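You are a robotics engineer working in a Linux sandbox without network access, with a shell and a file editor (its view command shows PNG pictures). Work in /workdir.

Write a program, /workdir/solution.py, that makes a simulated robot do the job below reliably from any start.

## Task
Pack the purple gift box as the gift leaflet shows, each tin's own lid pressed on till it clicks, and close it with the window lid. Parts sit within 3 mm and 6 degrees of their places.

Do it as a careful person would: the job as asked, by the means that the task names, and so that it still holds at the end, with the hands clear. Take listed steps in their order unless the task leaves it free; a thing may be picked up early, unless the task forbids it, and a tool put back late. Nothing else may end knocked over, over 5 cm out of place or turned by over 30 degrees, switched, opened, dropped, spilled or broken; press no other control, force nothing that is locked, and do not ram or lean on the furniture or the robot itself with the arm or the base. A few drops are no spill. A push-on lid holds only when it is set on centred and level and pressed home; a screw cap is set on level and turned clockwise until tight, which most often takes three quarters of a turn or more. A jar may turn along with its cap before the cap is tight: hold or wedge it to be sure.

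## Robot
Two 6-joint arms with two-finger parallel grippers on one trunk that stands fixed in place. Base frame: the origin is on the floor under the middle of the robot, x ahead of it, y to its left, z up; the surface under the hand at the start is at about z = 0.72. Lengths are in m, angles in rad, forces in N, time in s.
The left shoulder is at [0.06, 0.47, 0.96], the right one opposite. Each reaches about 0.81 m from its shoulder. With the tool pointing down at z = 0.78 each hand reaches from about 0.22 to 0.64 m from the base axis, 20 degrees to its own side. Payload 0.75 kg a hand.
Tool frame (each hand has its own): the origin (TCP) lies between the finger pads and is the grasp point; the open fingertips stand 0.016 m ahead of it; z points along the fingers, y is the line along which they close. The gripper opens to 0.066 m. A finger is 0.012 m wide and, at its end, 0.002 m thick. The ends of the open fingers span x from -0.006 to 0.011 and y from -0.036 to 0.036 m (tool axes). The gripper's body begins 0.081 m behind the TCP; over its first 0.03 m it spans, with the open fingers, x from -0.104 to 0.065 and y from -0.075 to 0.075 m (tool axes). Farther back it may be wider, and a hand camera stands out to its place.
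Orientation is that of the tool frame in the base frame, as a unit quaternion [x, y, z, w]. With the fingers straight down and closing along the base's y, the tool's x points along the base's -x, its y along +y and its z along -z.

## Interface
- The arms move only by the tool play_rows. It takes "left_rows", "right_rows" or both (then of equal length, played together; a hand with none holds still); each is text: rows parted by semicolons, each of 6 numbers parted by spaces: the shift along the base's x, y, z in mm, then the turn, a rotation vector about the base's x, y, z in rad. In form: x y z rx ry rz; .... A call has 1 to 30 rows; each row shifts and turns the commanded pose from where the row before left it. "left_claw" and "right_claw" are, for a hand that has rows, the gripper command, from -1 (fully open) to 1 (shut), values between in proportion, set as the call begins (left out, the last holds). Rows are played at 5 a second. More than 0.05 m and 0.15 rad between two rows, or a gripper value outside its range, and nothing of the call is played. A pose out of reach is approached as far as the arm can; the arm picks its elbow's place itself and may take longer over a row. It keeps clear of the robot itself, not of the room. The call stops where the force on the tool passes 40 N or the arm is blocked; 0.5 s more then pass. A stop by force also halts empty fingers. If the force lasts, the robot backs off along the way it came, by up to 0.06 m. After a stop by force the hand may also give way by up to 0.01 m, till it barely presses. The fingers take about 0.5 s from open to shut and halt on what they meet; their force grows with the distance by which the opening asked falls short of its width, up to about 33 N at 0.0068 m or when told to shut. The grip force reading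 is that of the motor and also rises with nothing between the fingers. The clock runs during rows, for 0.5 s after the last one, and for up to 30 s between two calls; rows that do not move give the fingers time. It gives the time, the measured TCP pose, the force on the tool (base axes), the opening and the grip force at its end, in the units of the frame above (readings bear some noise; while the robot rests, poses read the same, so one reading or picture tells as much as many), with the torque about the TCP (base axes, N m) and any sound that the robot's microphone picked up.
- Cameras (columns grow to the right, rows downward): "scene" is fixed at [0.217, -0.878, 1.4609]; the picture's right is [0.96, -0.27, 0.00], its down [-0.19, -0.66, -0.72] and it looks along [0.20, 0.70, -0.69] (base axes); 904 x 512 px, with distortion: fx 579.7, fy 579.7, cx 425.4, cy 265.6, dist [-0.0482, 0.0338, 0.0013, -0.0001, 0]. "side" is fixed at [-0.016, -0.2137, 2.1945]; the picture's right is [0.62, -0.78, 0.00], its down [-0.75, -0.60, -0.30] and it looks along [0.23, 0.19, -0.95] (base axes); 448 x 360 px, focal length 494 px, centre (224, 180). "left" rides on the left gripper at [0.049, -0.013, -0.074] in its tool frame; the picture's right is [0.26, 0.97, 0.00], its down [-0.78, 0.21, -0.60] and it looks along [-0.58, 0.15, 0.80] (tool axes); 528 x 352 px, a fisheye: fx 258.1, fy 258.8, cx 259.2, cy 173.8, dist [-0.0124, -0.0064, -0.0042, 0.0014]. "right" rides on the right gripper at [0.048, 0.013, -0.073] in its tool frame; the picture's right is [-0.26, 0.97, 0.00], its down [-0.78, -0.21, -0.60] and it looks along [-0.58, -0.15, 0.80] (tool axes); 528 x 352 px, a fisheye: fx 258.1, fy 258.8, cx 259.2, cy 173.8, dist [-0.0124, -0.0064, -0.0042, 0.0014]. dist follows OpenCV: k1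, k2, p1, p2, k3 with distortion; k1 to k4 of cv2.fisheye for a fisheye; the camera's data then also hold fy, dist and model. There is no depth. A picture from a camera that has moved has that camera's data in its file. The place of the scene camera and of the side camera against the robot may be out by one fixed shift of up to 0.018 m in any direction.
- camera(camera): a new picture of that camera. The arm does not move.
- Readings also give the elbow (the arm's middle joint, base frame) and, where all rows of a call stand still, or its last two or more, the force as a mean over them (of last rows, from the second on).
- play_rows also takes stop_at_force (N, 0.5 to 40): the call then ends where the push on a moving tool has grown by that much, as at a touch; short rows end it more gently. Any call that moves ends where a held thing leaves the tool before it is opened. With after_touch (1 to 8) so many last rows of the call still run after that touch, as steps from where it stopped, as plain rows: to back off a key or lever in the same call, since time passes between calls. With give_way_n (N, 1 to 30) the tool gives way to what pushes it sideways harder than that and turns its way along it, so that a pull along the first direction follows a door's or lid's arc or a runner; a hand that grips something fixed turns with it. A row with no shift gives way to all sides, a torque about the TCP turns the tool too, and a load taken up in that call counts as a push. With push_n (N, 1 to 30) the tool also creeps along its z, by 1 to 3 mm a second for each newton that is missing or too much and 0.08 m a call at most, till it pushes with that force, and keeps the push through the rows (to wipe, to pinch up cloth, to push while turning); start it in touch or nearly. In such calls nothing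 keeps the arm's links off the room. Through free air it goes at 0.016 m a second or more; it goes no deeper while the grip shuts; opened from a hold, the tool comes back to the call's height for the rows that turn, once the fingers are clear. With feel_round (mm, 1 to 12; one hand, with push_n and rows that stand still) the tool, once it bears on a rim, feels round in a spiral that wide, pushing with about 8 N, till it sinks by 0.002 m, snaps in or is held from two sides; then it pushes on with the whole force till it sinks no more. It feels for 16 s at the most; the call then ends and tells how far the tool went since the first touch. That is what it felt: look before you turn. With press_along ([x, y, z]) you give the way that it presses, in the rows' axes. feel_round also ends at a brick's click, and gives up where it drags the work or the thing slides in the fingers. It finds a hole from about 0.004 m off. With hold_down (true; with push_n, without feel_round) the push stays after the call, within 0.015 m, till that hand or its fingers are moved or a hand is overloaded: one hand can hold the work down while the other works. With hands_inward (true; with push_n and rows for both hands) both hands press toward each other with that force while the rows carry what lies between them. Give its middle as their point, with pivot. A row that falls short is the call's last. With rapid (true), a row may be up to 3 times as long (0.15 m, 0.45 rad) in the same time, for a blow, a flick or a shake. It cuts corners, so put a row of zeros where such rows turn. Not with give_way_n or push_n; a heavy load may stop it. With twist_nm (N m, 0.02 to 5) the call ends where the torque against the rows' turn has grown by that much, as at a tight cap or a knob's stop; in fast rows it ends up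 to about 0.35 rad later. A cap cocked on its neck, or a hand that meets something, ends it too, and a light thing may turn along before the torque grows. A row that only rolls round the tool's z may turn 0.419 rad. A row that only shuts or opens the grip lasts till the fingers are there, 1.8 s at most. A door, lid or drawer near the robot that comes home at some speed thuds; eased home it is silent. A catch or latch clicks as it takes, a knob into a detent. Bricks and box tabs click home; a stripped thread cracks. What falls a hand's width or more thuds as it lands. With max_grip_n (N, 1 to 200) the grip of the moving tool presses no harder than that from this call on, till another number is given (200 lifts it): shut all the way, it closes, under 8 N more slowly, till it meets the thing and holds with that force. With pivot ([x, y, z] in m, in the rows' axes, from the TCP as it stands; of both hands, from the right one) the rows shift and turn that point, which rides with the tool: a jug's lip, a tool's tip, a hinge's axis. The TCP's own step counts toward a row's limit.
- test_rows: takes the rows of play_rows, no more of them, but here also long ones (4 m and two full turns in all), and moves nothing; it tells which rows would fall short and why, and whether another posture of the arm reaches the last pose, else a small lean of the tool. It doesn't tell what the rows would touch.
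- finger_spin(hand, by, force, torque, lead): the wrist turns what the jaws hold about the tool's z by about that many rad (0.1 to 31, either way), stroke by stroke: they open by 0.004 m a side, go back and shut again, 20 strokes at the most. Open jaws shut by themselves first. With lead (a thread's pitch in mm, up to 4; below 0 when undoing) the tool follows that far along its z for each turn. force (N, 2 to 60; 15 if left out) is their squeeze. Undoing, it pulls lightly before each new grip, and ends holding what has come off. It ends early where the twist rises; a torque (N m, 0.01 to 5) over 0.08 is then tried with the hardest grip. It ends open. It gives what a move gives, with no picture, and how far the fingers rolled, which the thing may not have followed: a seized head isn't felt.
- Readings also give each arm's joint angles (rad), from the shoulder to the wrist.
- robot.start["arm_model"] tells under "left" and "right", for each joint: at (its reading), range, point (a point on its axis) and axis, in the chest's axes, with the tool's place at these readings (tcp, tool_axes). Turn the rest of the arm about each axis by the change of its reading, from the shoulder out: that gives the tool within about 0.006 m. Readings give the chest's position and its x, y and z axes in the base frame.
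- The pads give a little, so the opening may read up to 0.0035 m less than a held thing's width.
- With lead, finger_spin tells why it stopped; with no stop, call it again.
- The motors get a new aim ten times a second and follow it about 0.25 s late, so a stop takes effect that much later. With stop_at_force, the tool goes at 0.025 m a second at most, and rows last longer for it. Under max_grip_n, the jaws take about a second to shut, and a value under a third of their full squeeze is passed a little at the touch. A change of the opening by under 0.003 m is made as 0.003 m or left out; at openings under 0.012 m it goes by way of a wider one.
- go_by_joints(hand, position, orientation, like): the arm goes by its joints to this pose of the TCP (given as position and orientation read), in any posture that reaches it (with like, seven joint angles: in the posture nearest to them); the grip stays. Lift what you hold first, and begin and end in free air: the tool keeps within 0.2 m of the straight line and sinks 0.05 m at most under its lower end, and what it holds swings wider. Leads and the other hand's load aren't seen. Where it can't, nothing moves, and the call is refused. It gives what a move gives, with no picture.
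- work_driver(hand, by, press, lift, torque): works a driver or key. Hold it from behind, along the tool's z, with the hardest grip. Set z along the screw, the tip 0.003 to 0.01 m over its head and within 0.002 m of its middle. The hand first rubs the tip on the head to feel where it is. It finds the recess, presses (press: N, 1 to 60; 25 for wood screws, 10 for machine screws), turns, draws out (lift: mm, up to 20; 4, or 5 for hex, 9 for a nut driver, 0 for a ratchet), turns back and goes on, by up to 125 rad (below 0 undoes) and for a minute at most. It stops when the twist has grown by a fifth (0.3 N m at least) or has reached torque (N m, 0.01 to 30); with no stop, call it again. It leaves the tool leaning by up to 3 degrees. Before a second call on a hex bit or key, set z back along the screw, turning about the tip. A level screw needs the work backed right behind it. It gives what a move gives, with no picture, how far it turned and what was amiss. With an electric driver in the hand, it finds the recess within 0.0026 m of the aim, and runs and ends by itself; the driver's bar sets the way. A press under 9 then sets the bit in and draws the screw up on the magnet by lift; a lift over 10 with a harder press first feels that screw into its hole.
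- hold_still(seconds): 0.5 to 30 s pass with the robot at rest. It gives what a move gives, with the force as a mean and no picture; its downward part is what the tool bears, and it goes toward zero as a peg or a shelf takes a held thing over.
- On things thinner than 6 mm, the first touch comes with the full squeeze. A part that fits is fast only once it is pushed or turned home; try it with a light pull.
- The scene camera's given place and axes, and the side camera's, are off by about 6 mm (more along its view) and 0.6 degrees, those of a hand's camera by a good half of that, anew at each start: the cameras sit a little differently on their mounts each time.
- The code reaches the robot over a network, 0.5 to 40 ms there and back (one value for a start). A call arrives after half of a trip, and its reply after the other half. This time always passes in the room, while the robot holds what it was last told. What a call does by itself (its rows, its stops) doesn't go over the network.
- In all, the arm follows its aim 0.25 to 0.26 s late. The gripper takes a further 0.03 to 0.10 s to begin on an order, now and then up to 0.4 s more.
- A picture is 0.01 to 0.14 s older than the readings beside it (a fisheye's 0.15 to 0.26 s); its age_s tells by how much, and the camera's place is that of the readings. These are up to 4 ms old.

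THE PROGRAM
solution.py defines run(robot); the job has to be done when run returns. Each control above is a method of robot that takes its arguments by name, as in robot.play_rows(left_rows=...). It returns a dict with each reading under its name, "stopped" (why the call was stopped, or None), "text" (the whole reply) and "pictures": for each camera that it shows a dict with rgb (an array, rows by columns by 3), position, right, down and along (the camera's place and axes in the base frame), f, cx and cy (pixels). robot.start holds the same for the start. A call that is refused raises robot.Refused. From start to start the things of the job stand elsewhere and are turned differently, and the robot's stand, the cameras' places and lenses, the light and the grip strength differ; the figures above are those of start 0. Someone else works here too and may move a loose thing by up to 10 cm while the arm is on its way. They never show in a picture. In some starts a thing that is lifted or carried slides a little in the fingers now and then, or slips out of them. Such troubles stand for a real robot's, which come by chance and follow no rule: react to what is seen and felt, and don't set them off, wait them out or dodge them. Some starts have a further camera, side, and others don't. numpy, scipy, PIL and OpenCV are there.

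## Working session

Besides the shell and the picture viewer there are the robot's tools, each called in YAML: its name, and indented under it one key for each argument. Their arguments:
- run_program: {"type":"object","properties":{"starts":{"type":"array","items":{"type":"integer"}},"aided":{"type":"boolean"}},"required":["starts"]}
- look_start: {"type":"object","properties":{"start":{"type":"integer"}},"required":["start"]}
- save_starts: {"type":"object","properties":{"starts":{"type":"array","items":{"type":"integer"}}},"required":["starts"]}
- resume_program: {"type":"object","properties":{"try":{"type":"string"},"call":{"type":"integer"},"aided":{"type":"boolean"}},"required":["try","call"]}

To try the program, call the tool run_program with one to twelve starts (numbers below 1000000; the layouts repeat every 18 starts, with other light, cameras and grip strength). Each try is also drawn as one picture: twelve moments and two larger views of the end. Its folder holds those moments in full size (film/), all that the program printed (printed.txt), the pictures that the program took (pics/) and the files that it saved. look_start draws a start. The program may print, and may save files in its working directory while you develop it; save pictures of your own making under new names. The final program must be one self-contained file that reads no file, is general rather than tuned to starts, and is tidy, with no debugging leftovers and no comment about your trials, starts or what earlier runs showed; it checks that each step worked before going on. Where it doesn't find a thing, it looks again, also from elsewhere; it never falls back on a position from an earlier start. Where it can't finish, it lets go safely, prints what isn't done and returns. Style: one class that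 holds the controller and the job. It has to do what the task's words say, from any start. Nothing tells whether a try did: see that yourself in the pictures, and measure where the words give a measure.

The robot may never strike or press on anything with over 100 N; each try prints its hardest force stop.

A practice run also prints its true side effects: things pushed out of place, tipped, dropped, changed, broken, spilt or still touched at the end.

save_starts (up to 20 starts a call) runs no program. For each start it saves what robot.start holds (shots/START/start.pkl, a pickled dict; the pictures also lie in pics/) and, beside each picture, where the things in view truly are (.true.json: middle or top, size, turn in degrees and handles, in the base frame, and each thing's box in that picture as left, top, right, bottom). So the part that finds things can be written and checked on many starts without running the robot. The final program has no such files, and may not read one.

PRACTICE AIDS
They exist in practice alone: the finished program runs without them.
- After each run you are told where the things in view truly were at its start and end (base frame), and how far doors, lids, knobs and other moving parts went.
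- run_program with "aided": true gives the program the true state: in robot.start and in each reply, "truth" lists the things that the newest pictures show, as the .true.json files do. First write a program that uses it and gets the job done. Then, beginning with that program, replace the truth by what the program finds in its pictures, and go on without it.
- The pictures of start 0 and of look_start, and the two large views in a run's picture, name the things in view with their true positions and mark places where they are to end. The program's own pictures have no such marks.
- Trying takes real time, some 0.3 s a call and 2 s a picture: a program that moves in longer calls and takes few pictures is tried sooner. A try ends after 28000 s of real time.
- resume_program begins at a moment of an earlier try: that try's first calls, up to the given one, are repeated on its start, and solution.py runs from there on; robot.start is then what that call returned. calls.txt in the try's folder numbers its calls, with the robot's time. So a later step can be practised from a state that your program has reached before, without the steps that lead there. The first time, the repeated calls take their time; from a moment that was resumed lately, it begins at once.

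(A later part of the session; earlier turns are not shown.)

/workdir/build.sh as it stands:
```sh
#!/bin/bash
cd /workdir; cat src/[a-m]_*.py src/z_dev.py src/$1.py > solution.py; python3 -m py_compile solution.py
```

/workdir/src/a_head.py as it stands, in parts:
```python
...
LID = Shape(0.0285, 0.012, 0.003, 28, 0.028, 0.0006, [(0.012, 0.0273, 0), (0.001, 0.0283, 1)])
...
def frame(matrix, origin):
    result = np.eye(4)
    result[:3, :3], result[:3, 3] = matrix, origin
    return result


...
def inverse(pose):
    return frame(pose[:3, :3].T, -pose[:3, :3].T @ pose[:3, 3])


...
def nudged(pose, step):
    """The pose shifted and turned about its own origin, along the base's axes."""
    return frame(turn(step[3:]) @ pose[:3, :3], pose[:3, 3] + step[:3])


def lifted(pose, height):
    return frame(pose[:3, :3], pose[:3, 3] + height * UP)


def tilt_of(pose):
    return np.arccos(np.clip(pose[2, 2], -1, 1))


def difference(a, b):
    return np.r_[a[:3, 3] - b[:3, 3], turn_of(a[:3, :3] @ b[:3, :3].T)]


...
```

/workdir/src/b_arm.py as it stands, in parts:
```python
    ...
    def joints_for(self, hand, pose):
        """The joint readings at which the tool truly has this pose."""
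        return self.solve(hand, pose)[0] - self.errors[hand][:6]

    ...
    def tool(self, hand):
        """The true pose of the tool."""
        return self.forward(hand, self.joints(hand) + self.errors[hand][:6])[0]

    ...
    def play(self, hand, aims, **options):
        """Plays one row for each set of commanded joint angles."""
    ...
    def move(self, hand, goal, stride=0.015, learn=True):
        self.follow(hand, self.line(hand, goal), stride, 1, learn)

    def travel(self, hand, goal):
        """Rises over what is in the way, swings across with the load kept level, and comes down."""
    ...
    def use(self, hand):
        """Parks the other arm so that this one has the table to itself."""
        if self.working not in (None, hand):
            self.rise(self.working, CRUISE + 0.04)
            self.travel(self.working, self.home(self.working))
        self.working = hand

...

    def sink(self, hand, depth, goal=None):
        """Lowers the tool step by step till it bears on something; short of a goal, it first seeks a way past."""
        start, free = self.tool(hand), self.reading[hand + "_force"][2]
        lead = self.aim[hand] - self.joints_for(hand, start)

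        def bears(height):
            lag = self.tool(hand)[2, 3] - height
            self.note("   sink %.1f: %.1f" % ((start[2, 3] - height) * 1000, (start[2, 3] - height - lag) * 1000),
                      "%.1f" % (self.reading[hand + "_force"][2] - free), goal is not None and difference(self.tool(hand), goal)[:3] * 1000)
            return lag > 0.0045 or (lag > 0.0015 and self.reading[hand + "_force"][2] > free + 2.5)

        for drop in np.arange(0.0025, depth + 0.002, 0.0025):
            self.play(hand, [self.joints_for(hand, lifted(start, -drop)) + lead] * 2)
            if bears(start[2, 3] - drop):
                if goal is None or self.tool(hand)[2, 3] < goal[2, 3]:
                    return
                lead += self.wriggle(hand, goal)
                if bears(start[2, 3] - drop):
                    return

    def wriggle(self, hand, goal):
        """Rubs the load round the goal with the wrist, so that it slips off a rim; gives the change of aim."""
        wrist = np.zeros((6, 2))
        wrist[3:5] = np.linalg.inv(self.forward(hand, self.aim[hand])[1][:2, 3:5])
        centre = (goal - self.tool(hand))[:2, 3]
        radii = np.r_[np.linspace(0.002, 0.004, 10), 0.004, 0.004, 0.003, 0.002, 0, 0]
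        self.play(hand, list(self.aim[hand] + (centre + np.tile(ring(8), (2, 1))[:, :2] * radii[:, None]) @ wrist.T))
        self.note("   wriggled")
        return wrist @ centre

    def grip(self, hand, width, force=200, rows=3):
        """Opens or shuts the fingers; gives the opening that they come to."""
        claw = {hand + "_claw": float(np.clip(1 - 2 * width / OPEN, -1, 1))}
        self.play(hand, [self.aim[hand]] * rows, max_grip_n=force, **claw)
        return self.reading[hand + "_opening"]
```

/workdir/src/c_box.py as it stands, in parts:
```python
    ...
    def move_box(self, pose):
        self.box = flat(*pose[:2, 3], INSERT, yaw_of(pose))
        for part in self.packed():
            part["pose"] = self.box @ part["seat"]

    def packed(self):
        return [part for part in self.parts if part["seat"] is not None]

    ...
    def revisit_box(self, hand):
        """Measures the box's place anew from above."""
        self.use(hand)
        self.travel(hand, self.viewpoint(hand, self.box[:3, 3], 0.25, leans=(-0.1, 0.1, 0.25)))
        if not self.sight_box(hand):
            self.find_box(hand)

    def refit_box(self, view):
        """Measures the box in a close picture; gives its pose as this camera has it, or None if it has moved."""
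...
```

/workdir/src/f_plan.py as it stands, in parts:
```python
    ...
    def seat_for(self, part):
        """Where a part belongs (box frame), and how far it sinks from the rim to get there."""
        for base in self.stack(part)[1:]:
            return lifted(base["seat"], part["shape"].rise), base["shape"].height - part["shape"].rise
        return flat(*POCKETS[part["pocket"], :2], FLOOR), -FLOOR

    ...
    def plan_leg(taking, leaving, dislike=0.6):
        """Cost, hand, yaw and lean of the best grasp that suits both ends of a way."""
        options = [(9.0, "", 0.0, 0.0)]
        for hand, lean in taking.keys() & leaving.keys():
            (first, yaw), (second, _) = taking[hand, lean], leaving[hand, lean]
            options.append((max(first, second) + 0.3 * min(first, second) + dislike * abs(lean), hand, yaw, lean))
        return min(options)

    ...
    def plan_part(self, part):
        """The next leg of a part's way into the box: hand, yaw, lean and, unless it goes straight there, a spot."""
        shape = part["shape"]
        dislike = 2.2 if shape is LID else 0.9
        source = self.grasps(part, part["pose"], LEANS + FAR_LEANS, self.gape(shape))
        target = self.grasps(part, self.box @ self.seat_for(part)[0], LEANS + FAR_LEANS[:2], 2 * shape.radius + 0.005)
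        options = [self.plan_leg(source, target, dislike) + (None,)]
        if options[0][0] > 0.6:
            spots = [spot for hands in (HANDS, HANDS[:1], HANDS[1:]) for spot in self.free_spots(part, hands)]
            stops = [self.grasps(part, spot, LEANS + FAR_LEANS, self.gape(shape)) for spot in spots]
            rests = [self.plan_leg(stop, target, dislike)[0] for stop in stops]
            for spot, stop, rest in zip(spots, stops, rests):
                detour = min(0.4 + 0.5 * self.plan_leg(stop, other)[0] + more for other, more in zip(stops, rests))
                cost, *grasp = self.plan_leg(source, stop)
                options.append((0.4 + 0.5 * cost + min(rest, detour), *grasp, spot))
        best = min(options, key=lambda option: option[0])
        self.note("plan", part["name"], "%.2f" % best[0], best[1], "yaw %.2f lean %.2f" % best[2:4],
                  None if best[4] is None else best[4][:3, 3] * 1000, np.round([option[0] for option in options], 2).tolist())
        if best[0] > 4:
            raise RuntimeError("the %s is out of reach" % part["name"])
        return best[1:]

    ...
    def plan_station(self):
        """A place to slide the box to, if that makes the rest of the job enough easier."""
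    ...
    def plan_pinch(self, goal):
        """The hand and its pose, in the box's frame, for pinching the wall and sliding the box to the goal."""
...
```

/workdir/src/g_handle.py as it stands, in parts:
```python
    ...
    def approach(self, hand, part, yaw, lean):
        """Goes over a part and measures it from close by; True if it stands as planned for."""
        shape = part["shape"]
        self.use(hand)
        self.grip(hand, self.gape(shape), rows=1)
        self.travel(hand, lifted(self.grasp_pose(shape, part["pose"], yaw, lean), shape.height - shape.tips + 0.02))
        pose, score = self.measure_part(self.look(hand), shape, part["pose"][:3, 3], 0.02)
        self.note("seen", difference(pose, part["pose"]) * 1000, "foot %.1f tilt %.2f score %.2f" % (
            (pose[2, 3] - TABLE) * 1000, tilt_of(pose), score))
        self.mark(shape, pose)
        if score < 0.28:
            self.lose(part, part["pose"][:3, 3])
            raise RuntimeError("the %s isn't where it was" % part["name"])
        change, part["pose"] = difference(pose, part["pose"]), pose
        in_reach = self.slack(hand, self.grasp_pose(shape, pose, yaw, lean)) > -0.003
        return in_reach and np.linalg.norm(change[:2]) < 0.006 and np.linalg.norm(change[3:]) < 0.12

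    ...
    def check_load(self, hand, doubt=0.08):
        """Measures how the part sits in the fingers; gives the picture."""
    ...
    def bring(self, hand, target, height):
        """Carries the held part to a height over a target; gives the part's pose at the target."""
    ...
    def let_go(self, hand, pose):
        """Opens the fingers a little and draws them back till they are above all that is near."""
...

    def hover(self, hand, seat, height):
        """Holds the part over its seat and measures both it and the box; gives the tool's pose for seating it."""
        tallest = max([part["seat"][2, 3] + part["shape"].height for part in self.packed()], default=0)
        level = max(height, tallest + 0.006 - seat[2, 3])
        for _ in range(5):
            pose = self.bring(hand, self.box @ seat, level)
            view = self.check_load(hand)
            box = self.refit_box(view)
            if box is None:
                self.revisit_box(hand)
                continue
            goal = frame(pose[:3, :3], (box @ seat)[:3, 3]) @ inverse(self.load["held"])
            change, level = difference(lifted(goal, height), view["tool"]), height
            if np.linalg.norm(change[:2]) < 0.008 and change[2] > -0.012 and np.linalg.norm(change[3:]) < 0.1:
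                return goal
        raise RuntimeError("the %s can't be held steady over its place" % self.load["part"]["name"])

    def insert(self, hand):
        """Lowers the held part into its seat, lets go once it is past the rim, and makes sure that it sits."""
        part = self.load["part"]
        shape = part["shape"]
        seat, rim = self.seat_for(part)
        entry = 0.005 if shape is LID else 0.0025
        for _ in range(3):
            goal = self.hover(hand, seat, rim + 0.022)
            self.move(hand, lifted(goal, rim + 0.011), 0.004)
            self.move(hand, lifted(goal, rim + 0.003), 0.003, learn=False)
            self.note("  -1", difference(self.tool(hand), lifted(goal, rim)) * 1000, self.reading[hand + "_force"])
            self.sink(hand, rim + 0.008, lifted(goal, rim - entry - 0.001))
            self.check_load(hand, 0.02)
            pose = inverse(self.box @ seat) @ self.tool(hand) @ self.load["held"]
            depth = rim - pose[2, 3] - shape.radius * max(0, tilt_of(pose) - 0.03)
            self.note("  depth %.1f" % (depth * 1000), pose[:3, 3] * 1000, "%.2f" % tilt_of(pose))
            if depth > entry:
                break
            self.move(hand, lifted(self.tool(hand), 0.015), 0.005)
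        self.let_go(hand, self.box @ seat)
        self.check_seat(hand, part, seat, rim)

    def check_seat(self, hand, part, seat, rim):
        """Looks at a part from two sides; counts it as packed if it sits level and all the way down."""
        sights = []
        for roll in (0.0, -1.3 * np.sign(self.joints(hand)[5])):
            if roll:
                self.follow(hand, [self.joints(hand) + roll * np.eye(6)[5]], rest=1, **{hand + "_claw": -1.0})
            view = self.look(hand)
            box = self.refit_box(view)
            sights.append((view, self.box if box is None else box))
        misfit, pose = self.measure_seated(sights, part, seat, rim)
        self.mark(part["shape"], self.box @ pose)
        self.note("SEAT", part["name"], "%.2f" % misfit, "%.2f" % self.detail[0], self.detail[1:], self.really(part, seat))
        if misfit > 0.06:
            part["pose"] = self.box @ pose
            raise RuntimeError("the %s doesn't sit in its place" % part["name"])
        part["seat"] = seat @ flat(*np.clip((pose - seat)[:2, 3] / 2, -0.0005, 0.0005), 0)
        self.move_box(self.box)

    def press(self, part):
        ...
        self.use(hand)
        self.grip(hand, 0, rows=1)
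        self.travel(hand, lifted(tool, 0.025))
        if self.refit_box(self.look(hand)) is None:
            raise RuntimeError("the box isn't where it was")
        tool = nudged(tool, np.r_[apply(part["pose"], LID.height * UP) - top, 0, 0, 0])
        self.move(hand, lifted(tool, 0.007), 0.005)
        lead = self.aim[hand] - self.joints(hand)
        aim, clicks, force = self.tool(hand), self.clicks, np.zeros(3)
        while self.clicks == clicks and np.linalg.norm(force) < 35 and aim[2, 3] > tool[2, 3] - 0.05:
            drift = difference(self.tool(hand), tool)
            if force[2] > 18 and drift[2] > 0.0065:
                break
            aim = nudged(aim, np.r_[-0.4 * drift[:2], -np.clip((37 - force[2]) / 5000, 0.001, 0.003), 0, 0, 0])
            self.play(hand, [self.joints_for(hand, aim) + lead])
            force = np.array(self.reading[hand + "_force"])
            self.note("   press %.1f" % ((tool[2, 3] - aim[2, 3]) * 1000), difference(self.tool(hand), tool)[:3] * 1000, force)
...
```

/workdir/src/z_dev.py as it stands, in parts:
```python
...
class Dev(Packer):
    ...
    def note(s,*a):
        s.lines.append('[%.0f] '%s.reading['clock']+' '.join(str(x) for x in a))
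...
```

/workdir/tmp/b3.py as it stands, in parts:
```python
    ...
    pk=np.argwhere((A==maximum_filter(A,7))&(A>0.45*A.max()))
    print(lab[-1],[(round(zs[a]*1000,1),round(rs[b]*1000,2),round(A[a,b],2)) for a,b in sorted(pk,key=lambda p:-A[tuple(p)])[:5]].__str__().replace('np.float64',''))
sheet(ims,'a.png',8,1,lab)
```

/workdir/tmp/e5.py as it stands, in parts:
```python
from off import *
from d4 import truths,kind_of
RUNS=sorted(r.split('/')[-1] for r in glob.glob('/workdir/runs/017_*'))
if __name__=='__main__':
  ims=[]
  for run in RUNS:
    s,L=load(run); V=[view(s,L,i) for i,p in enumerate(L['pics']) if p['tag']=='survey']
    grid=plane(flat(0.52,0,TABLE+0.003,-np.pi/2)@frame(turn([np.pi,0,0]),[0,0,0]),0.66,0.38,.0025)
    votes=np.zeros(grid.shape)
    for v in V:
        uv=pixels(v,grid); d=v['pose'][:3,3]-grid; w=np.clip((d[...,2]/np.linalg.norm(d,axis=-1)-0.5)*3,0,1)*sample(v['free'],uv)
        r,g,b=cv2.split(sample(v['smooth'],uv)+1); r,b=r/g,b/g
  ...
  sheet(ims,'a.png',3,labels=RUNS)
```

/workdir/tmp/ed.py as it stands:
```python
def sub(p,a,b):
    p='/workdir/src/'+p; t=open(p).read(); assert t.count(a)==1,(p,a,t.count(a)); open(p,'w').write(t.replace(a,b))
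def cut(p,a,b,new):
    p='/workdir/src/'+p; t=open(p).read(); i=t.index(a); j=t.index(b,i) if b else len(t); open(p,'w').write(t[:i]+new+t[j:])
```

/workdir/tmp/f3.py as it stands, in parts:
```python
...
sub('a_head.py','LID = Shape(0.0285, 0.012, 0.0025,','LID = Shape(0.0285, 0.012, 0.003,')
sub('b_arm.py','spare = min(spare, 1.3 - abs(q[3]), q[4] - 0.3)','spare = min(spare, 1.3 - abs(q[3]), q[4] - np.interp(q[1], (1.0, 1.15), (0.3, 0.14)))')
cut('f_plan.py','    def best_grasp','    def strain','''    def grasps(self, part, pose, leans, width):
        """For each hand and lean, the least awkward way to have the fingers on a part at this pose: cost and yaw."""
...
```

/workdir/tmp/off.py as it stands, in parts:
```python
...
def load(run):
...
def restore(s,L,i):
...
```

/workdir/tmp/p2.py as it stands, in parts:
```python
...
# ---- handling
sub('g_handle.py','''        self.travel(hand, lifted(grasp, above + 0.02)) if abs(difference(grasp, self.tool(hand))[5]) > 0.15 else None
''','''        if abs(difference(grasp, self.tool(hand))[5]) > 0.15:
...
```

```bash
cd /workdir/tmp && cat > f4.py <<'EOF'
from ed import *
sub('f_plan.py','dislike * abs(lean), hand, yaw, lean))','dislike * (abs(lean) + 2 * lean ** 2),\n                            hand, yaw, lean))')
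sub('f_plan.py','dislike = 2.2 if shape is LID else 0.9','dislike = 1.6 if shape is LID else 0.6')
cut('b_arm.py','    def sink','    def wriggle','''    def sink(self, hand, depth, goal=None, seek=False):
        """Lowers the tool step by step till it bears on something; short of a goal, it first seeks a way past.
        With seek, it does so once near the goal even if nothing is felt."""
        start, free = self.tool(hand), self.reading[hand + "_force"][2]
        lead = self.aim[hand] - self.joints_for(hand, start)

        def bears(height):
            lag = self.tool(hand)[2, 3] - height
            self.note("   sink %.1f: %.1f" % ((start[2, 3] - height) * 1000, (start[2, 3] - height - lag) * 1000),
                      "%.1f" % (self.reading[hand + "_force"][2] - free), goal is not None and difference(self.tool(hand), goal)[:3] * 1000)
            return lag > 0.0045 or (lag > 0.0015 and self.reading[hand + "_force"][2] > free + 2.5)

        for height in start[2, 3] - np.arange(0.0025, depth + 0.002, 0.0025):
            self.play(hand, [self.joints_for(hand, lifted(start, height - start[2, 3])) + lead] * 2)
            touches, short = bears(height), -1.0 if goal is None else self.tool(hand)[2, 3] - goal[2, 3]
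            if (touches and short > 0) or (seek and short < 0.003):
                lead += self.wriggle(hand, goal)
                touches, seek = bears(height), False
            if touches:
                return

''')
cut('g_handle.py','    def hover','    def check_seat','''    def hover(self, hand, seat, height):
        """Holds the part over its seat and measures both it and the box; gives the pose that the part is to have."""
        tallest = max([part["seat"][2, 3] + part["shape"].height for part in self.packed()], default=0)
        level = max(height, tallest + 0.006 - seat[2, 3])
        for _ in range(5):
            pose = self.bring(hand, self.box @ seat, level)
            view = self.check_load(hand)
            box = self.refit_box(view)
            if box is None:
                self.revisit_box(hand)
                continue
            target = frame(pose[:3, :3], (box @ seat)[:3, 3])
            change, level = difference(lifted(target @ inverse(self.load["held"]), height), view["tool"]), height
            if np.linalg.norm(change[:2]) < 0.008 and change[2] > -0.012 and np.linalg.norm(change[3:]) < 0.1:
                return target
        raise RuntimeError("the %s can't be held steady over its place" % self.load["part"]["name"])

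    def insert(self, hand):
        """Lowers the held part into its seat, lets go once it is past the rim, and makes sure that it sits."""
        part = self.load["part"]
        shape, aside = part["shape"], np.zeros(6)
        seat, rim = self.seat_for(part)
        entry = 0.005 if shape is LID else 0.0025
        for attempt in range(3):
            if attempt:
                self.move(hand, lifted(self.tool(hand), 0.015), 0.005)
            target = self.hover(hand, seat, rim + 0.022)
            goal = nudged(target @ inverse(self.load["held"]), aside)
            self.move(hand, lifted(goal, rim + 0.011), 0.004)
            self.move(hand, lifted(goal, rim + 0.003), 0.003, learn=False)
            self.note("  -1", difference(self.tool(hand), lifted(goal, rim)) * 1000, self.reading[hand + "_force"])
            self.sink(hand, rim + 0.008, lifted(goal, rim - entry - 0.001), shape is LID)
            self.check_load(hand, 0.02)
            pose = self.tool(hand) @ self.load["held"]
            tilt = tilt_of(pose)
            depth = rim - (pose - target)[2, 3] - shape.radius * max(0, tilt - 0.03)
            self.note("  depth %.1f" % (depth * 1000), (pose - target)[:3, 3] * 1000, "%.2f" % tilt)
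            if depth > entry:
                break
            if tilt > 0.2 or (attempt == 2 and shape is LID):
                raise RuntimeError("the %s has caught on the rim" % part["name"])
            if tilt > 0.05:
                aside[:2] += (-0.0012 if shape is LID else 0.0012) * pose[:2, 2] / np.sin(tilt)
        self.let_go(hand, self.box @ seat)
        self.check_seat(hand, part, seat, rim)

''')
sub('g_handle.py','''        self.use(hand)
        self.grip(hand, 0, rows=1)
        self.travel(hand, lifted(tool, 0.025))''','''        self.use(hand)
        self.grip(hand, 0, rows=1)
        clicks = self.clicks
        self.travel(hand, lifted(tool, 0.025))''')
sub('g_handle.py','aim, clicks, force = self.tool(hand), self.clicks, np.zeros(3)','aim, force = self.tool(hand), np.zeros(3)')
EOF
python3 f4.py; grep -n "pic 13[0-3]\|held" ../runs/020_start34/log.txt | awk '/pic 130/{f=1} f' | head -8 | cut -c1-120; python3 show.py 020_34 129 130 131 132 133 134
```

```text
536:[873] pic 130 left approach<pack
540:[878] pic 131 left check_load<take
541:[878]   held [-3.8  0.7  7.2 -1.4  5.2  0.7] 0.60
543:[884] pic 132 left check_load<hover
544:[884]   held [  1.3  -0.6  -3.4  -1.5 -17.8   0.6] 0.60
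554:[896] pic 133 left check_load<insert
555:[896]   held [ -0.4   0.1  -0.3  -5.5 -27.7   1.4] 0.67
569:[922]   held [-2.3 -0.5  0.6 -0.7 -2.   0.2] 0.45
```

View /workdir/tmp/a.png

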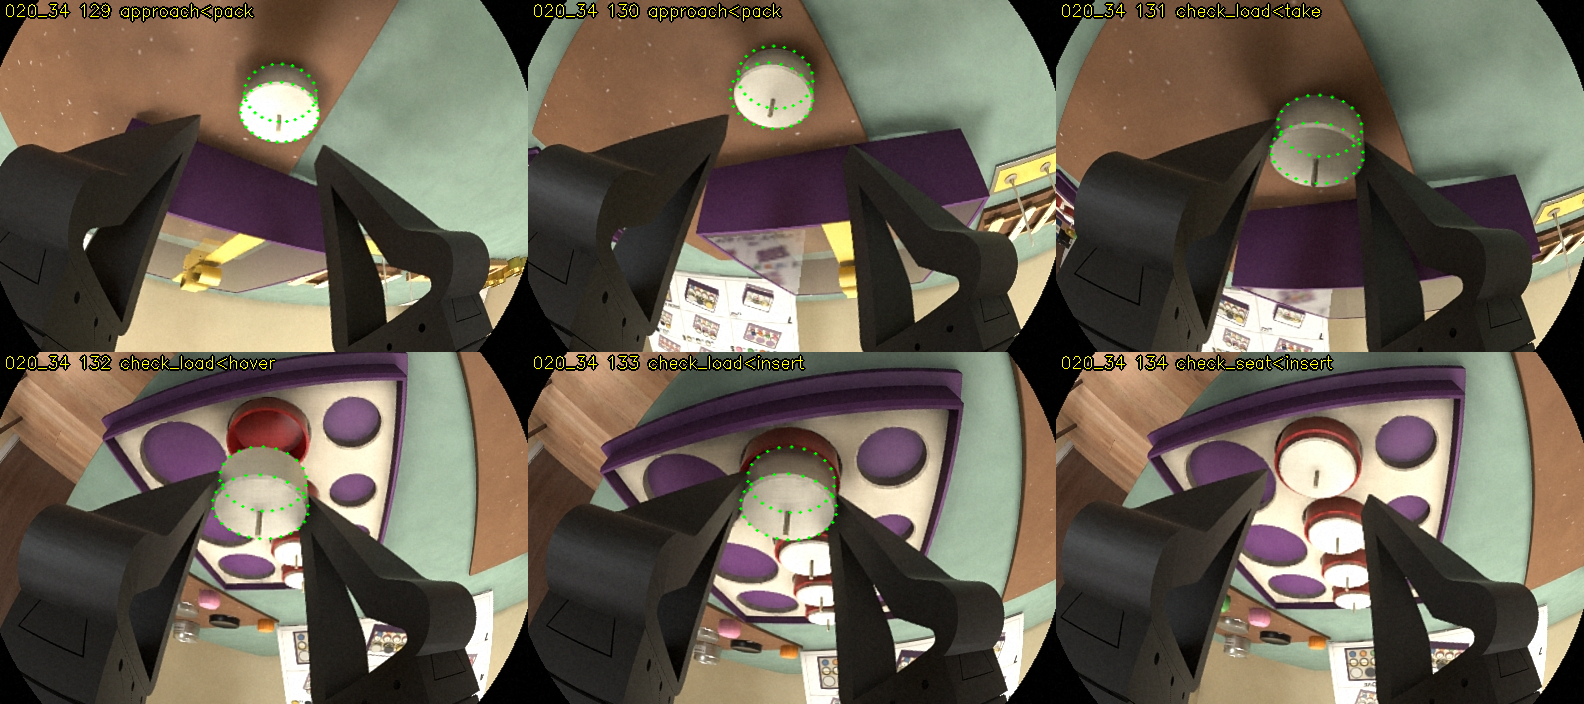

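```bash
cd /workdir/tmp && cat > e8.py <<'EOF'
from off import *
import time
from e5 import RUNS
RUNS=RUNS+['019_start19','019_start22','020_start29','020_start34']
np.set_printoptions(precision=0)
def state(run):
    s,L=load(run)
    if run.startswith('02'):
        i=[k for k,p in enumerate(L['pics']) if all(a is not None for a,b in p['parts'])][0]; restore(s,L,i); return s
    S=pickle.load(open('surv_%s.pkl'%run,'rb')); s.ground,s.scenery,s.cover,s.box=S['ground'],S['scenery'],S['cover'],S['box']
    for p,P in zip(s.parts,S['poses']): p['pose']=P
    return s
if __name__=='__main__':
 for run in [r for r in RUNS[int(sys.argv[1])::2] if len(sys.argv)<3 or r[-2:] in sys.argv[2]]:
    s=state(run); out=[]; t0=time.time(); s.lines=[]; s.note=lambda *a:s.lines.append(a)
    def station():
        g=s.plan_station()
        if g is not None:
            h,_=s.plan_pinch(g); out.append('[%s]'%((difference(g,s.box)*1000)[[0,1,5]])); s.move_box(g)
    for i,p in enumerate(s.parts):
        if i in(0,8): station()
        o=p['name'].split()[-1][0]+':'
        for leg in range(5):
            h,yaw,lean,spot=s.plan_part(p); o+='%s%.0f'%(h[0].upper(),lean*10)
            if spot is None: p['seat']=s.seat_for(p)[0]; s.move_box(s.box); break
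            p['pose']=spot
        out.append(o+('!'+s.lines[-1][2] if float(s.lines[-1][2])>.7 else ''))
    print(int(run[-2:])%18,'%.0fs'%(time.time()-t0),' '.join(out))
EOF
(python3 e8.py 0 > /tmp/o0 2>&1 &  python3 e8.py 1 > /tmp/o1 2>&1; wait); cat /tmp/o0 /tmp/o1
```

```text
0 4s [[-100.   10. -250.]] c:L0 c:L0 c:L2 c:L-3 r:L0 r:L0 r:L2 r:L3 m:R0 m:R0 m:R-2 t:R-2 t:R0 t:R-2 t:R0 l:R0 l:R0 l:R0
5 8s [[-150.  -10.    0.]] c:L0 c:L0 c:L0 c:L0 r:L0 r:L0 r:L0 r:L0 m:R3 m:R2 m:R7R0 t:R0 t:R4 t:R2 t:R0 l:R4L2 l:R2 l:R0
7 17s [[-130.  -30. -120.]] c:L0R2 c:R3 c:L0R2 c:L0R2 r:L0R2 r:L0R2 r:L0R2 r:L0R2 m:R2 m:R0 m:R6R0 t:R0 t:R0 t:R0 t:R3 l:R0 l:R4R0 l:R0
10 8s [[-80.  10. 120.]] c:L0 c:L-2 c:L-2 c:L2 r:L0 r:L0 r:L0 r:L2 [[  0. -40.   0.]] m:R0 m:R0 m:R4 t:R0 t:R0 t:R0 t:R2 l:R0 l:R6R0 l:R2
14 9s [[ -90.   20. -120.]] c:L3 c:L2 c:L0 c:L0 r:L3 r:L2 r:L0 r:L0 m:R4 m:R3 m:R5!0.74 t:R2 t:R0 t:R0 t:R0 l:R0 l:R5R0 l:R0
4 10s [[ -70.   40. -250.]] c:L3 c:L2 c:L0 c:L0 r:L3 r:L2 r:L0 r:L0 m:R5!0.71 m:R3 m:R7L0 t:R2 t:R2 t:R0 t:R0 l:R2 l:R7R0 l:R0
16 15s [[-120.   20. -120.]] c:R4 c:L0R5 c:L5 c:L3 r:L0R5 r:L0R5 r:L5 r:L3 m:R4 m:R3 m:R5 t:R2 t:R0 t:R0 t:R2 l:R0 l:R3R0 l:R0
3 5s [[-140.   -0.    0.]] c:L0 c:R0 c:L4 c:L3R2 r:L0 r:L2 r:L4 r:R3 m:R0 m:R0 m:R0 t:R0 t:R0 t:R0 t:R0 l:R0 l:R0 l:R0
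6 8s c:L-2 c:L0 c:L-2 c:L-3 r:L2 r:L0 r:L0 r:L0 [[-60. -30. 400.]] m:L4 m:L3 m:R3 t:R-2 t:R2 t:R0 t:R0 l:R0 l:R5R0 l:R0
8 7s [[-110.  -20.  250.]] c:L2 c:L-2 c:L-2 c:L0 r:L2 r:L0 r:L0 r:L0 m:R3 m:R2 m:R3 t:R0 t:R0 t:R0 t:R0 l:R0 l:R4R0 l:R0
12 7s [[-140.   10.    0.]] c:L0 c:L0 c:L0 c:L3 r:L0 r:L0 r:L0 r:L3 m:R3 m:R0 m:R3 t:R0 t:R4 t:R2 t:R3 l:R4!1.30 l:R3!0.87 l:R0
1 8s [[-90.  -0.   0.]] c:L-2 c:L0 c:L-3L0 c:L-2 r:L0 r:L0 r:L0 r:L2 m:R2 m:R0 m:R2 t:R0 t:R3 t:R0 t:R0 l:R3!0.82 l:R0 l:R0
11 12s [[-120.   -0.    0.]] c:L2 c:L4 c:L6!0.99 c:L0R6R0 r:L2 r:L4 r:L0R3 r:L0R3 m:R0 m:R0 m:R7R0 t:R0 t:R2 t:R0 t:R3 l:R2 l:R9R0 l:R0
```

```bash
cd /workdir && ./build.sh xx && rm -rf bak/src_021 && cp -r src bak/src_021
```

```text
(no output)
```

run_program:
  starts: [61,47,38,27]
  aided: true

```text
start 61: the program ran to its end; ended at 1286 s after 982 calls; force stops 0; side effects: none; picture: runs/021_start61/film.png
truly, at the start (base frame, m): purple gift box middle [0.585, -0.101, 0.73], turned -173.0 degrees; gold gift candle middle [0.569, -0.534, 0.739], turned 110.0 degrees; black gift candle middle [0.516, -0.431, 0.745], turned -91.0 degrees; silver gift candle middle [0.706, -0.468, 0.745], turned -103.0 degrees; red tea light cup middle [0.398, 0.319, 0.734], turned -70.0 degrees; tea light refill middle [0.477, 0.308, 0.74], turned 3.0 degrees; red tea light cup middle [0.412, 0.233, 0.734], turned 3.0 degrees; tea light refill middle [0.48, 0.25, 0.74], turned 32.0 degrees; red tea light cup middle [0.416, 0.162, 0.734], turned 3.0 degrees; tea light refill middle [0.485, 0.166, 0.74], turned 3.0 degrees; red tea light cup middle [0.409, 0.056, 0.733], turned 19.0 degrees; tea light refill middle [0.489, 0.095, 0.74], turned 3.0 degrees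; pink wax melt middle [0.605, -0.264, 0.735], turned -1.0 degrees; green wax melt middle [0.549, -0.252, 0.735], turned 180.0 degrees; orange wax melt middle [0.718, -0.247, 0.735], turned -17.0 degrees; blue match tube middle [0.447, -0.374, 0.747], turned -22.0 degrees
truly, at the end (base frame, m): purple gift box middle [0.442, -0.061, 0.73], turned -180.0 degrees; gold gift candle middle [0.511, -0.104, 0.744], turned 148.0 degrees; black gift candle middle [0.442, -0.106, 0.744], turned -67.0 degrees; silver gift candle middle [0.373, -0.106, 0.744], turned -89.0 degrees; red tea light cup middle [0.365, -0.049, 0.733], turned -59.0 degrees; tea light refill middle [0.364, -0.049, 0.742], turned -27.0 degrees; red tea light cup middle [0.416, -0.048, 0.733], turned 26.0 degrees; tea light refill middle [0.417, -0.048, 0.742], turned 27.0 degrees; red tea light cup middle [0.467, -0.049, 0.733], turned -43.0 degrees; tea light refill middle [0.467, -0.048, 0.742], turned 25.0 degrees; red tea light cup middle [0.518, -0.049, 0.733], turned -2.0 degrees; tea light refill middle [0.518, -0.048, 0.742], turned 34.0 degrees; pink wax melt middle [0.518, -0.005, 0.734], turned 12.0 degrees; green wax melt middle [0.467, -0.005, 0.734], turned -159.0 degrees; orange wax melt middle [0.416, -0.005, 0.734], turned 46.0 degrees; blue match tube middle [0.365, -0.005, 0.746], turned 23.0 degrees
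Mishap: the fingers missed the refill
Mishap: the refill is not to be seen
Mishap: the refill is not to be seen
Mishap: the refill is not to be seen
Mishap: the refill is not to be seen
Mishap: the refill is not to be seen
Mishap: the refill is not to be seen
Stopped: the refill is not to be seen. Not done: refill, window lid.

start 47: the program ran to its end; ended at 1157 s after 774 calls; force stops 0; side effects: none; picture: runs/021_start47/film.png
truly, at the start (base frame, m): purple gift box middle [0.554, -0.098, 0.73], turned -86.0 degrees; gold gift candle middle [0.523, -0.538, 0.739], turned 69.0 degrees; black gift candle middle [0.506, -0.445, 0.745], turned -90.0 degrees; silver gift candle middle [0.679, -0.477, 0.745], turned -174.0 degrees; red tea light cup middle [0.418, 0.321, 0.734], turned 0.0 degrees; tea light refill middle [0.482, 0.333, 0.74], turned -137.0 degrees; red tea light cup middle [0.418, 0.25, 0.734], turned 0.0 degrees; tea light refill middle [0.514, 0.24, 0.74], turned -21.0 degrees; red tea light cup middle [0.384, 0.168, 0.732], turned 148.0 degrees; tea light refill middle [0.487, 0.179, 0.74], turned 0.0 degrees; red tea light cup middle [0.389, 0.05, 0.728], turned 96.0 degrees; tea light refill middle [0.49, 0.085, 0.74], turned -52.0 degrees; pink wax melt middle [0.58, -0.268, 0.735], turned -7.0 degrees; green wax melt middle [0.527, -0.281, 0.735], turned 154.0 degrees; orange wax melt middle [0.694, -0.192, 0.73], turned -126.0 degrees; blue match tube middle [0.44, -0.424, 0.747], turned 97.0 degrees
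truly, at the end (base frame, m): purple gift box middle [0.424, -0.056, 0.73], turned -87.0 degrees; gold gift candle middle [0.464, 0.015, 0.744], turned 119.0 degrees; black gift candle middle [0.467, -0.054, 0.744], turned -63.0 degrees; silver gift candle middle [0.471, -0.124, 0.744], turned -147.0 degrees; red tea light cup middle [0.416, -0.133, 0.733], turned -71.0 degrees; tea light refill middle [0.415, -0.133, 0.742], turned -137.0 degrees; red tea light cup middle [0.414, -0.083, 0.733], turned 23.0 degrees; tea light refill middle [0.413, -0.083, 0.742], turned -83.0 degrees; red tea light cup middle [0.411, -0.032, 0.733], turned 15.0 degrees; tea light refill middle [0.411, -0.033, 0.742], turned -20.0 degrees; red tea light cup middle [0.408, 0.019, 0.733], turned 91.0 degrees; tea light refill middle [0.408, 0.018, 0.742], turned -66.0 degrees; pink wax melt middle [0.364, 0.017, 0.734], turned 14.0 degrees; green wax melt middle [0.367, -0.034, 0.734], turned 164.0 degrees; orange wax melt middle [0.37, -0.085, 0.734], turned -126.0 degrees; blue match tube middle [0.372, -0.136, 0.746], turned 129.0 degrees
Mishap: the fingers missed the red cup
The box is packed and closed.

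start 38: the program ran to its end; ended at 943 s after 643 calls; force stops 0; side effects: none; picture: runs/021_start38/film.png
truly, at the start (base frame, m): purple gift box middle [0.428, -0.005, 0.73], turned 170.0 degrees; gold gift candle middle [0.36, -0.364, 0.745], turned 177.0 degrees; black gift candle middle [0.476, -0.444, 0.739], turned -65.0 degrees; silver gift candle middle [0.611, -0.395, 0.744], turned -34.0 degrees; red tea light cup middle [0.322, 0.402, 0.734], turned 0.0 degrees; tea light refill middle [0.391, 0.401, 0.74], turned 0.0 degrees; red tea light cup middle [0.322, 0.331, 0.734], turned 0.0 degrees; tea light refill middle [0.391, 0.33, 0.74], turned 0.0 degrees; red tea light cup middle [0.322, 0.26, 0.734], turned 0.0 degrees; tea light refill middle [0.391, 0.259, 0.74], turned 0.0 degrees; red tea light cup middle [0.309, 0.175, 0.734], turned 40.0 degrees; tea light refill middle [0.411, 0.187, 0.74], turned -121.0 degrees; pink wax melt middle [0.514, -0.334, 0.735], turned -35.0 degrees; green wax melt middle [0.389, -0.152, 0.735], turned -54.0 degrees; orange wax melt middle [0.541, -0.169, 0.735], turned -126.0 degrees; blue match tube middle [0.325, -0.3, 0.747], turned 24.0 degrees
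truly, at the end (base frame, m): purple gift box middle [0.35, 0.002, 0.73], turned -179.0 degrees; gold gift candle middle [0.42, -0.041, 0.744], turned -168.0 degrees; black gift candle middle [0.351, -0.042, 0.744], turned -26.0 degrees; silver gift candle middle [0.281, -0.044, 0.744], turned -16.0 degrees; red tea light cup middle [0.273, 0.012, 0.733], turned 1.0 degrees; tea light refill middle [0.273, 0.013, 0.742], turned 4.0 degrees; red tea light cup middle [0.324, 0.014, 0.733], turned -23.0 degrees; tea light refill middle [0.323, 0.015, 0.742], turned -30.0 degrees; red tea light cup middle [0.375, 0.015, 0.733], turned -14.0 degrees; tea light refill middle [0.375, 0.015, 0.742], turned -23.0 degrees; red tea light cup middle [0.426, 0.015, 0.733], turned 44.0 degrees; tea light refill middle [0.425, 0.015, 0.742], turned -128.0 degrees; pink wax melt middle [0.425, 0.059, 0.734], turned 41.0 degrees; green wax melt middle [0.374, 0.058, 0.734], turned -18.0 degrees; orange wax melt middle [0.323, 0.058, 0.734], turned -96.0 degrees; blue match tube middle [0.273, 0.057, 0.746], turned -7.0 degrees
Mishap: the box isn't where it was
The box is packed and closed.

start 27: the program ran to its end; ended at 936 s after 636 calls; force stops 0; side effects: none; picture: runs/021_start27/film.png
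truly, at the start (base frame, m): purple gift box middle [0.414, -0.091, 0.73], turned -6.0 degrees; gold gift candle middle [0.445, -0.498, 0.744], turned 111.0 degrees; black gift candle middle [0.359, -0.448, 0.745], turned -105.0 degrees; silver gift candle middle [0.58, -0.445, 0.745], turned -90.0 degrees; red tea light cup middle [0.294, 0.29, 0.734], turned -159.0 degrees; tea light refill middle [0.391, 0.302, 0.74], turned 0.0 degrees; red tea light cup middle [0.322, 0.231, 0.734], turned 0.0 degrees; tea light refill middle [0.391, 0.231, 0.74], turned 0.0 degrees; red tea light cup middle [0.315, 0.153, 0.734], turned -51.0 degrees; tea light refill middle [0.391, 0.16, 0.74], turned 0.0 degrees; red tea light cup middle [0.322, 0.089, 0.734], turned 0.0 degrees; tea light refill middle [0.435, 0.065, 0.74], turned -83.0 degrees; pink wax melt middle [0.451, -0.28, 0.735], turned -94.0 degrees; green wax melt middle [0.402, -0.275, 0.735], turned 0.0 degrees; orange wax melt middle [0.701, -0.401, 0.73], turned -6.0 degrees; blue match tube middle [0.352, -0.268, 0.747], turned -173.0 degrees
truly, at the end (base frame, m): purple gift box middle [0.356, -0.041, 0.73], turned -4.0 degrees; gold gift candle middle [0.29, 0.006, 0.744], turned 179.0 degrees; black gift candle middle [0.36, 0.003, 0.744], turned -76.0 degrees; silver gift candle middle [0.427, -0.002, 0.744], turned -57.0 degrees; red tea light cup middle [0.432, -0.058, 0.733], turned -35.0 degrees; tea light refill middle [0.433, -0.057, 0.742], turned 33.0 degrees; red tea light cup middle [0.381, -0.056, 0.733], turned 55.0 degrees; tea light refill middle [0.381, -0.055, 0.742], turned 27.0 degrees; red tea light cup middle [0.331, -0.051, 0.733], turned -58.0 degrees; tea light refill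 middle [0.331, -0.051, 0.742], turned -17.0 degrees; red tea light cup middle [0.279, -0.048, 0.733], turned 39.0 degrees; tea light refill middle [0.28, -0.047, 0.742], turned -48.0 degrees; pink wax melt middle [0.276, -0.093, 0.734], turned -31.0 degrees; green wax melt middle [0.327, -0.096, 0.734], turned 27.0 degrees; orange wax melt middle [0.379, -0.099, 0.734], turned 58.0 degrees; blue match tube middle [0.429, -0.103, 0.746], turned -162.0 degrees
The box is packed and closed.
```

```bash
cd /workdir; sed -i "s/re.sub(r'\\\\(np.\*?\\\\)\\\\) ','',/re.sub(r'\\\\(np.*?\\\\)\\\\) ?','',/" tmp/sumry.py; python3 tmp/sumry.py 021_61 021_47 2>&1 | cut -c1-150 | sed 's/ 0.00 / /; s/0.72[58], 0 :://'
```

```text
== 021_start61
34  dragged [ 3.7 -1.1  0.   0.   0.   9.7]
40 red cup 0.76  R0.30 s0.69 t0.36 h(1.5,-0.4,82,0.57) |0.8 w d2.8 
47 red cup 0.74  L0.52 s0.64 L0.52 s0.70 |1.7 d6.7 
53 red cup 0.75  L0.30 s0.66 |1.3 w d6.5 
59 red cup 0.74  L0.15 s0.65 |1.4 d6.2 
65 refill 0.81  L0.60 s0.65 h(-4.6,2.7,1,0.65) |1.6 d10.4 
71 refill 0.75  L0.42 s0.65 |2.0 d12.0 
77 refill 0.86  L0.30 s0.63 |0.4 d11.7 
83 refill 0.86  L0.15 s0.76 |2.3 d10.7 
89 pink melt 0.62  R0.42 s0.45 |1.1 h(-2.4,3.8,-21,0.70) d6.5 
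95 green melt 0.65  R0.30 s0.50 |1.3 h(-2.5,3.1,-23,0.64) d6.1 
101 orange melt 0.63  R0.60 s0.57 |0.7 d5.7 
107 blue tube 0.64  R0.00 s0.70 |0.6 w d7.5 
114 gold tin 0.69  R0.00 s0.72 |0.5 d6.1 
121 black tin 0.72  R0.00 s0.78 |1.0 d6.9 
128 silver tin 0.56  R0.30 s0.61 |0.9 w d6.4 
134 gold lid 0.67  :: R0.00 s0.78 |0.7 w d10.1 
144 black lid 0.64  :: R0.42 s0.73 R0.00 s0.62 |1.2 w h(1.1,0.5,84,0.62) d7.8 
151 silver lid 0.67  :: R0.00 s0.80 |0.7 w d9.3 
inspect  0.00/0.80 0.00/0.73 0.00/0.88 0.13/0.64 0.00/0.64 0.01/0.69 0.01/0.72 0.00/0.68 0.01/0.61 0.07/0.56 0.00/0.62
157 R0.15 s0.69 t0.20 R0.00 s0.70 R0.15 s0.79  MISHAP the fingers missed the refill
186  MISHAP the refill is not to be seen
215  MISHAP the refill is not to be seen
244  MISHAP the refill is not to be seen
273  MISHAP the refill is not to be seen
302  MISHAP the refill is not to be seen
331  MISHAP the refill is not to be seen
331  real 1367
== 021_start47
35  dragged [ 1.4  1.6  0.   0.   0.  10.4]
41 red cup 0.78  L0.15 s0.69 |0.2 d6.4 
48 red cup 0.76  L0.42 s0.63 t0.22 L0.42 s0.68 t0.22 |1.9 w w h(-0.3,0.1,51,0.61) d2.5 
51 L0.60 s0.45 L0.60 s0.67 L0.60 s0.45  MISHAP the fingers missed the red cup
62 red cup 0.76  L0.60 s0.64 |3.1 d6.2 
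74 red cup 0.74  L0.00 s0.69 R0.60 s0.68 R0.00 s0.66 |0.5 d6.4 
80 refill 0.85  L0.15 s0.77 |1.1 d9.7 
86 refill 0.79  L0.30 s0.72 |0.7 d10.4 
92 refill 0.76  L0.60 s0.75 |0.4 d7.9 
104 refill 0.84  L0.00 s0.80 R0.52 s0.76 R0.00 s0.77 |0.3 d9.3 
110 pink melt 0.65  R0.00 s0.61 |0.3 d4.3 
116 green melt 0.60  R0.00 s0.58 |0.7 d4.1 
125 orange melt 0.66  R0.68 s0.62 R0.00 s0.53 |1.1 w d3.3 
131 blue tube 0.57  R0.00 s0.55 |0.4 d7.9 
138 gold tin 0.71  R0.15 s0.73 |1.3 w d6.4 
145 black tin 0.74  R0.00 s0.78 |0.1 w d5.6 
152 silver tin 0.54  R0.30 s0.64 |0.3 w d6.3 
158 gold lid 0.68  :: R0.15 s0.79 |0.8 w d9.5 
171 black lid 0.55  :: R0.88 s0.65 t0.18 R0.88 s0.60 t0.15 h(3.3,-4.5,5,0.66) R0.00 s0.67 |0.2 w d8.3 
178 silver lid 0.64  :: R0.00 s0.78 |1.2 w d9.4 
inspect  0.00/0.85 0.00/0.86 0.00/0.89 0.00/0.88 0.00/0.67 0.00/0.69 0.01/0.73 0.00/0.69 0.00/0.68 0.02/0.67 0.04/0.49
182  closed? [255.1 361.8  -2.5] 0.05596543586572024 0.41386719987579923
184  dragged [  2.3  -4.4   0.    0.    0.  -13.7]
184  cover plan 0.6172190920853391 0.52 3.141592653589793 0 left
190  down [  1.4  -0.1   1.7 -43.7   1.4  -0.1]
191  closed? [-2.5 -4.5 -1. ] 0.01278683467149949 0.005663492065560938
191  real 1259
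```

```bash
cd /workdir/tmp && grep -E "INSPECT|  box" ../runs/021_start61/log.txt | awk '/INSPECT/{if(!f){print p2; print p1}; f=1; print} {p2=p1;p1=$0}' | cut -c1-130 | sed 's/np.int64//;s/np.float64//;s/array//'; python3 sumry.py 021_38 021_27 | grep -v " 0.00 0\.[5-9].*:: [LR]0.[0-9]* s0.[5-9][0-9] |[01]\.[0-9] \(w \)\?d[4-9]" | cut -c1-150; python3 show.py 021_61 152 153 154 155 156 157
```

```text
[823]   box 110 161 [-0.   2.5  0.  -3.4  0.2  0.9]
[833]   box 139 208 [ 1.5 -1.4  0.8  1.2  0.5  3.3]
[833] INSPECT refill 0.00 0.80 ((0), ([-1.,  0.]), (107.70703125))
[833] INSPECT refill 0.00 0.73 ((0), ([1., 0.]), (120.0))
[833] INSPECT refill 0.00 0.88 ((0), ([0., 0.]), (120.0))
[833] INSPECT refill 0.13 0.64 ((2), ([-2.,  6.]), (74.17578125))
[833] INSPECT pink melt 0.00 0.64 ((10), ([5., 0.]), (119.568359375))
[833] INSPECT green melt 0.01 0.69 ((5), ([-3.,  1.]), (120.0))
[833] INSPECT orange melt 0.01 0.72 ((4), ([-3.,  3.]), (116.78125))
[833] INSPECT blue tube 0.00 0.68 ((0), ([1., 0.]), (112.0))
[833] INSPECT gold lid 0.01 0.61 ((0), ([-2.,  2.]), (131.0))
[833] INSPECT black lid 0.07 0.56 ((3), ([ 0., -1.]), (121.46875))
[833] INSPECT silver lid 0.00 0.62 ((0), ([1., 1.]), (159.0))
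== 021_start38
40  dragged [ 0.8  0.8  0.   0.   0.  -1. ]
46 red cup 0.00 0.72 0.725, 0 :: L0.15 s0.68 |2.2 d6.4 
52 red cup 0.00 0.77 0.725, 0 :: L0.00 s0.71 |2.6 w d6.4 
70 refill 0.00 0.86 0.728, 0 :: L0.15 s0.75 |1.6 w d11.3 
82 refill 0.00 0.89 0.728, 0 :: L0.00 s0.79 |1.6 h(-1.3,2.3,-10,0.61) d12.9 
100 green melt 0.00 0.64 0.725, 0 :: R0.30 s0.47 |1.8 w h(-5.2,6.8,-2,0.56) d11.3 
119 gold tin 0.00 0.69 0.725, 0 :: R0.00 s0.69 |2.3 w d5.7 
133 silver tin 0.00 0.57 0.725, 0 :: R0.00 s0.55 t0.17 |0.6 w d6.2 
149 black lid 0.00 0.63  :: R0.52 s0.66 t0.17 R0.00 s0.73 |1.4 w d9.1 
157  MISHAP the box isn't where it was
inspect  0.00/0.86 0.00/0.72 0.00/0.86 0.00/0.77 0.00/0.75 0.00/0.70 0.00/0.70 0.00/0.64 0.00/0.62 0.02/0.57 0.00/0.62
162  closed? [213.6 355.3  -0.8] 0.05387992646822176 -1.299386791553081
162  cover plan 0.0 0.0 0 0 left
168 w w w w  down [  0.1  -0.4   1.  -18.5  23.9   8.7]
169  closed? [-0.5  0.  -1.3] 0.008905483501139252 0.0055539801124737664
169  real 1072
== 021_start27
42  dragged [0.8 1.1 0.  0.  0.  9. ]
54 red cup 0.00 0.76 0.725, 0 :: L0.15 s0.67 |2.2 w d6.5 
60 red cup 0.00 0.75 0.725, 0 :: L0.30 s0.72 |2.0 d6.1 
66 red cup 0.00 0.73 0.725, 0 :: L0.42 s0.70 t0.30 |1.4 w d6.4 
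72 refill 0.00 0.84 0.728, 0 :: L0.00 s0.81 |0.5 d10.2 
84 refill 0.00 0.88 0.728, 0 :: L0.30 s0.71 |2.1 h(-1.5,2.2,-22,0.48) d9.9 
90 refill 0.00 0.87 0.728, 0 :: L0.42 s0.74 |2.0 d9.4 
96 pink melt 0.00 0.58 0.725, 0 :: R0.00 s0.56 |2.1 d5.2 
108 orange melt 0.00 0.64 0.725, 0 :: R0.30 s0.59 |1.2 w w d2.8 
121 gold tin 0.00 0.71 0.725, 0 :: R0.00 s0.71 t0.16 h(0.4,5.0,18,0.58) |1.1 d5.2 
128 black tin 0.00 0.77 0.725, 0 :: R0.00 s0.79 |2.3 w d6.5 
141 gold lid 0.00 0.74  :: R0.00 s0.78 |0.9 w h(0.8,-2.5,10,0.73) d7.9 
151 black lid 0.00 0.56  :: R0.30 s0.69 R0.00 s0.67 |0.4 w h(1.3,-2.1,5,0.67) d8.5 
inspect  0.00/0.89 0.00/0.89 0.00/0.77 0.00/0.80 0.00/0.71 0.02/0.66 0.02/0.72 0.00/0.70 0.00/0.57 0.00/0.63 0.00/0.63
162  closed? [224.  335.3  -1.2] 0.029690729260389754 -0.24627450533985318
162  cover plan 0.15 0.15 3.141592653589793 0 left
168 w w  down [-0.2  1.  -1.7 10.  -2.2 12.1]
169  closed? [-0.7  0.6 -0.9] 0.013199946281538099 0.01724442398936965
169  real 1070
```

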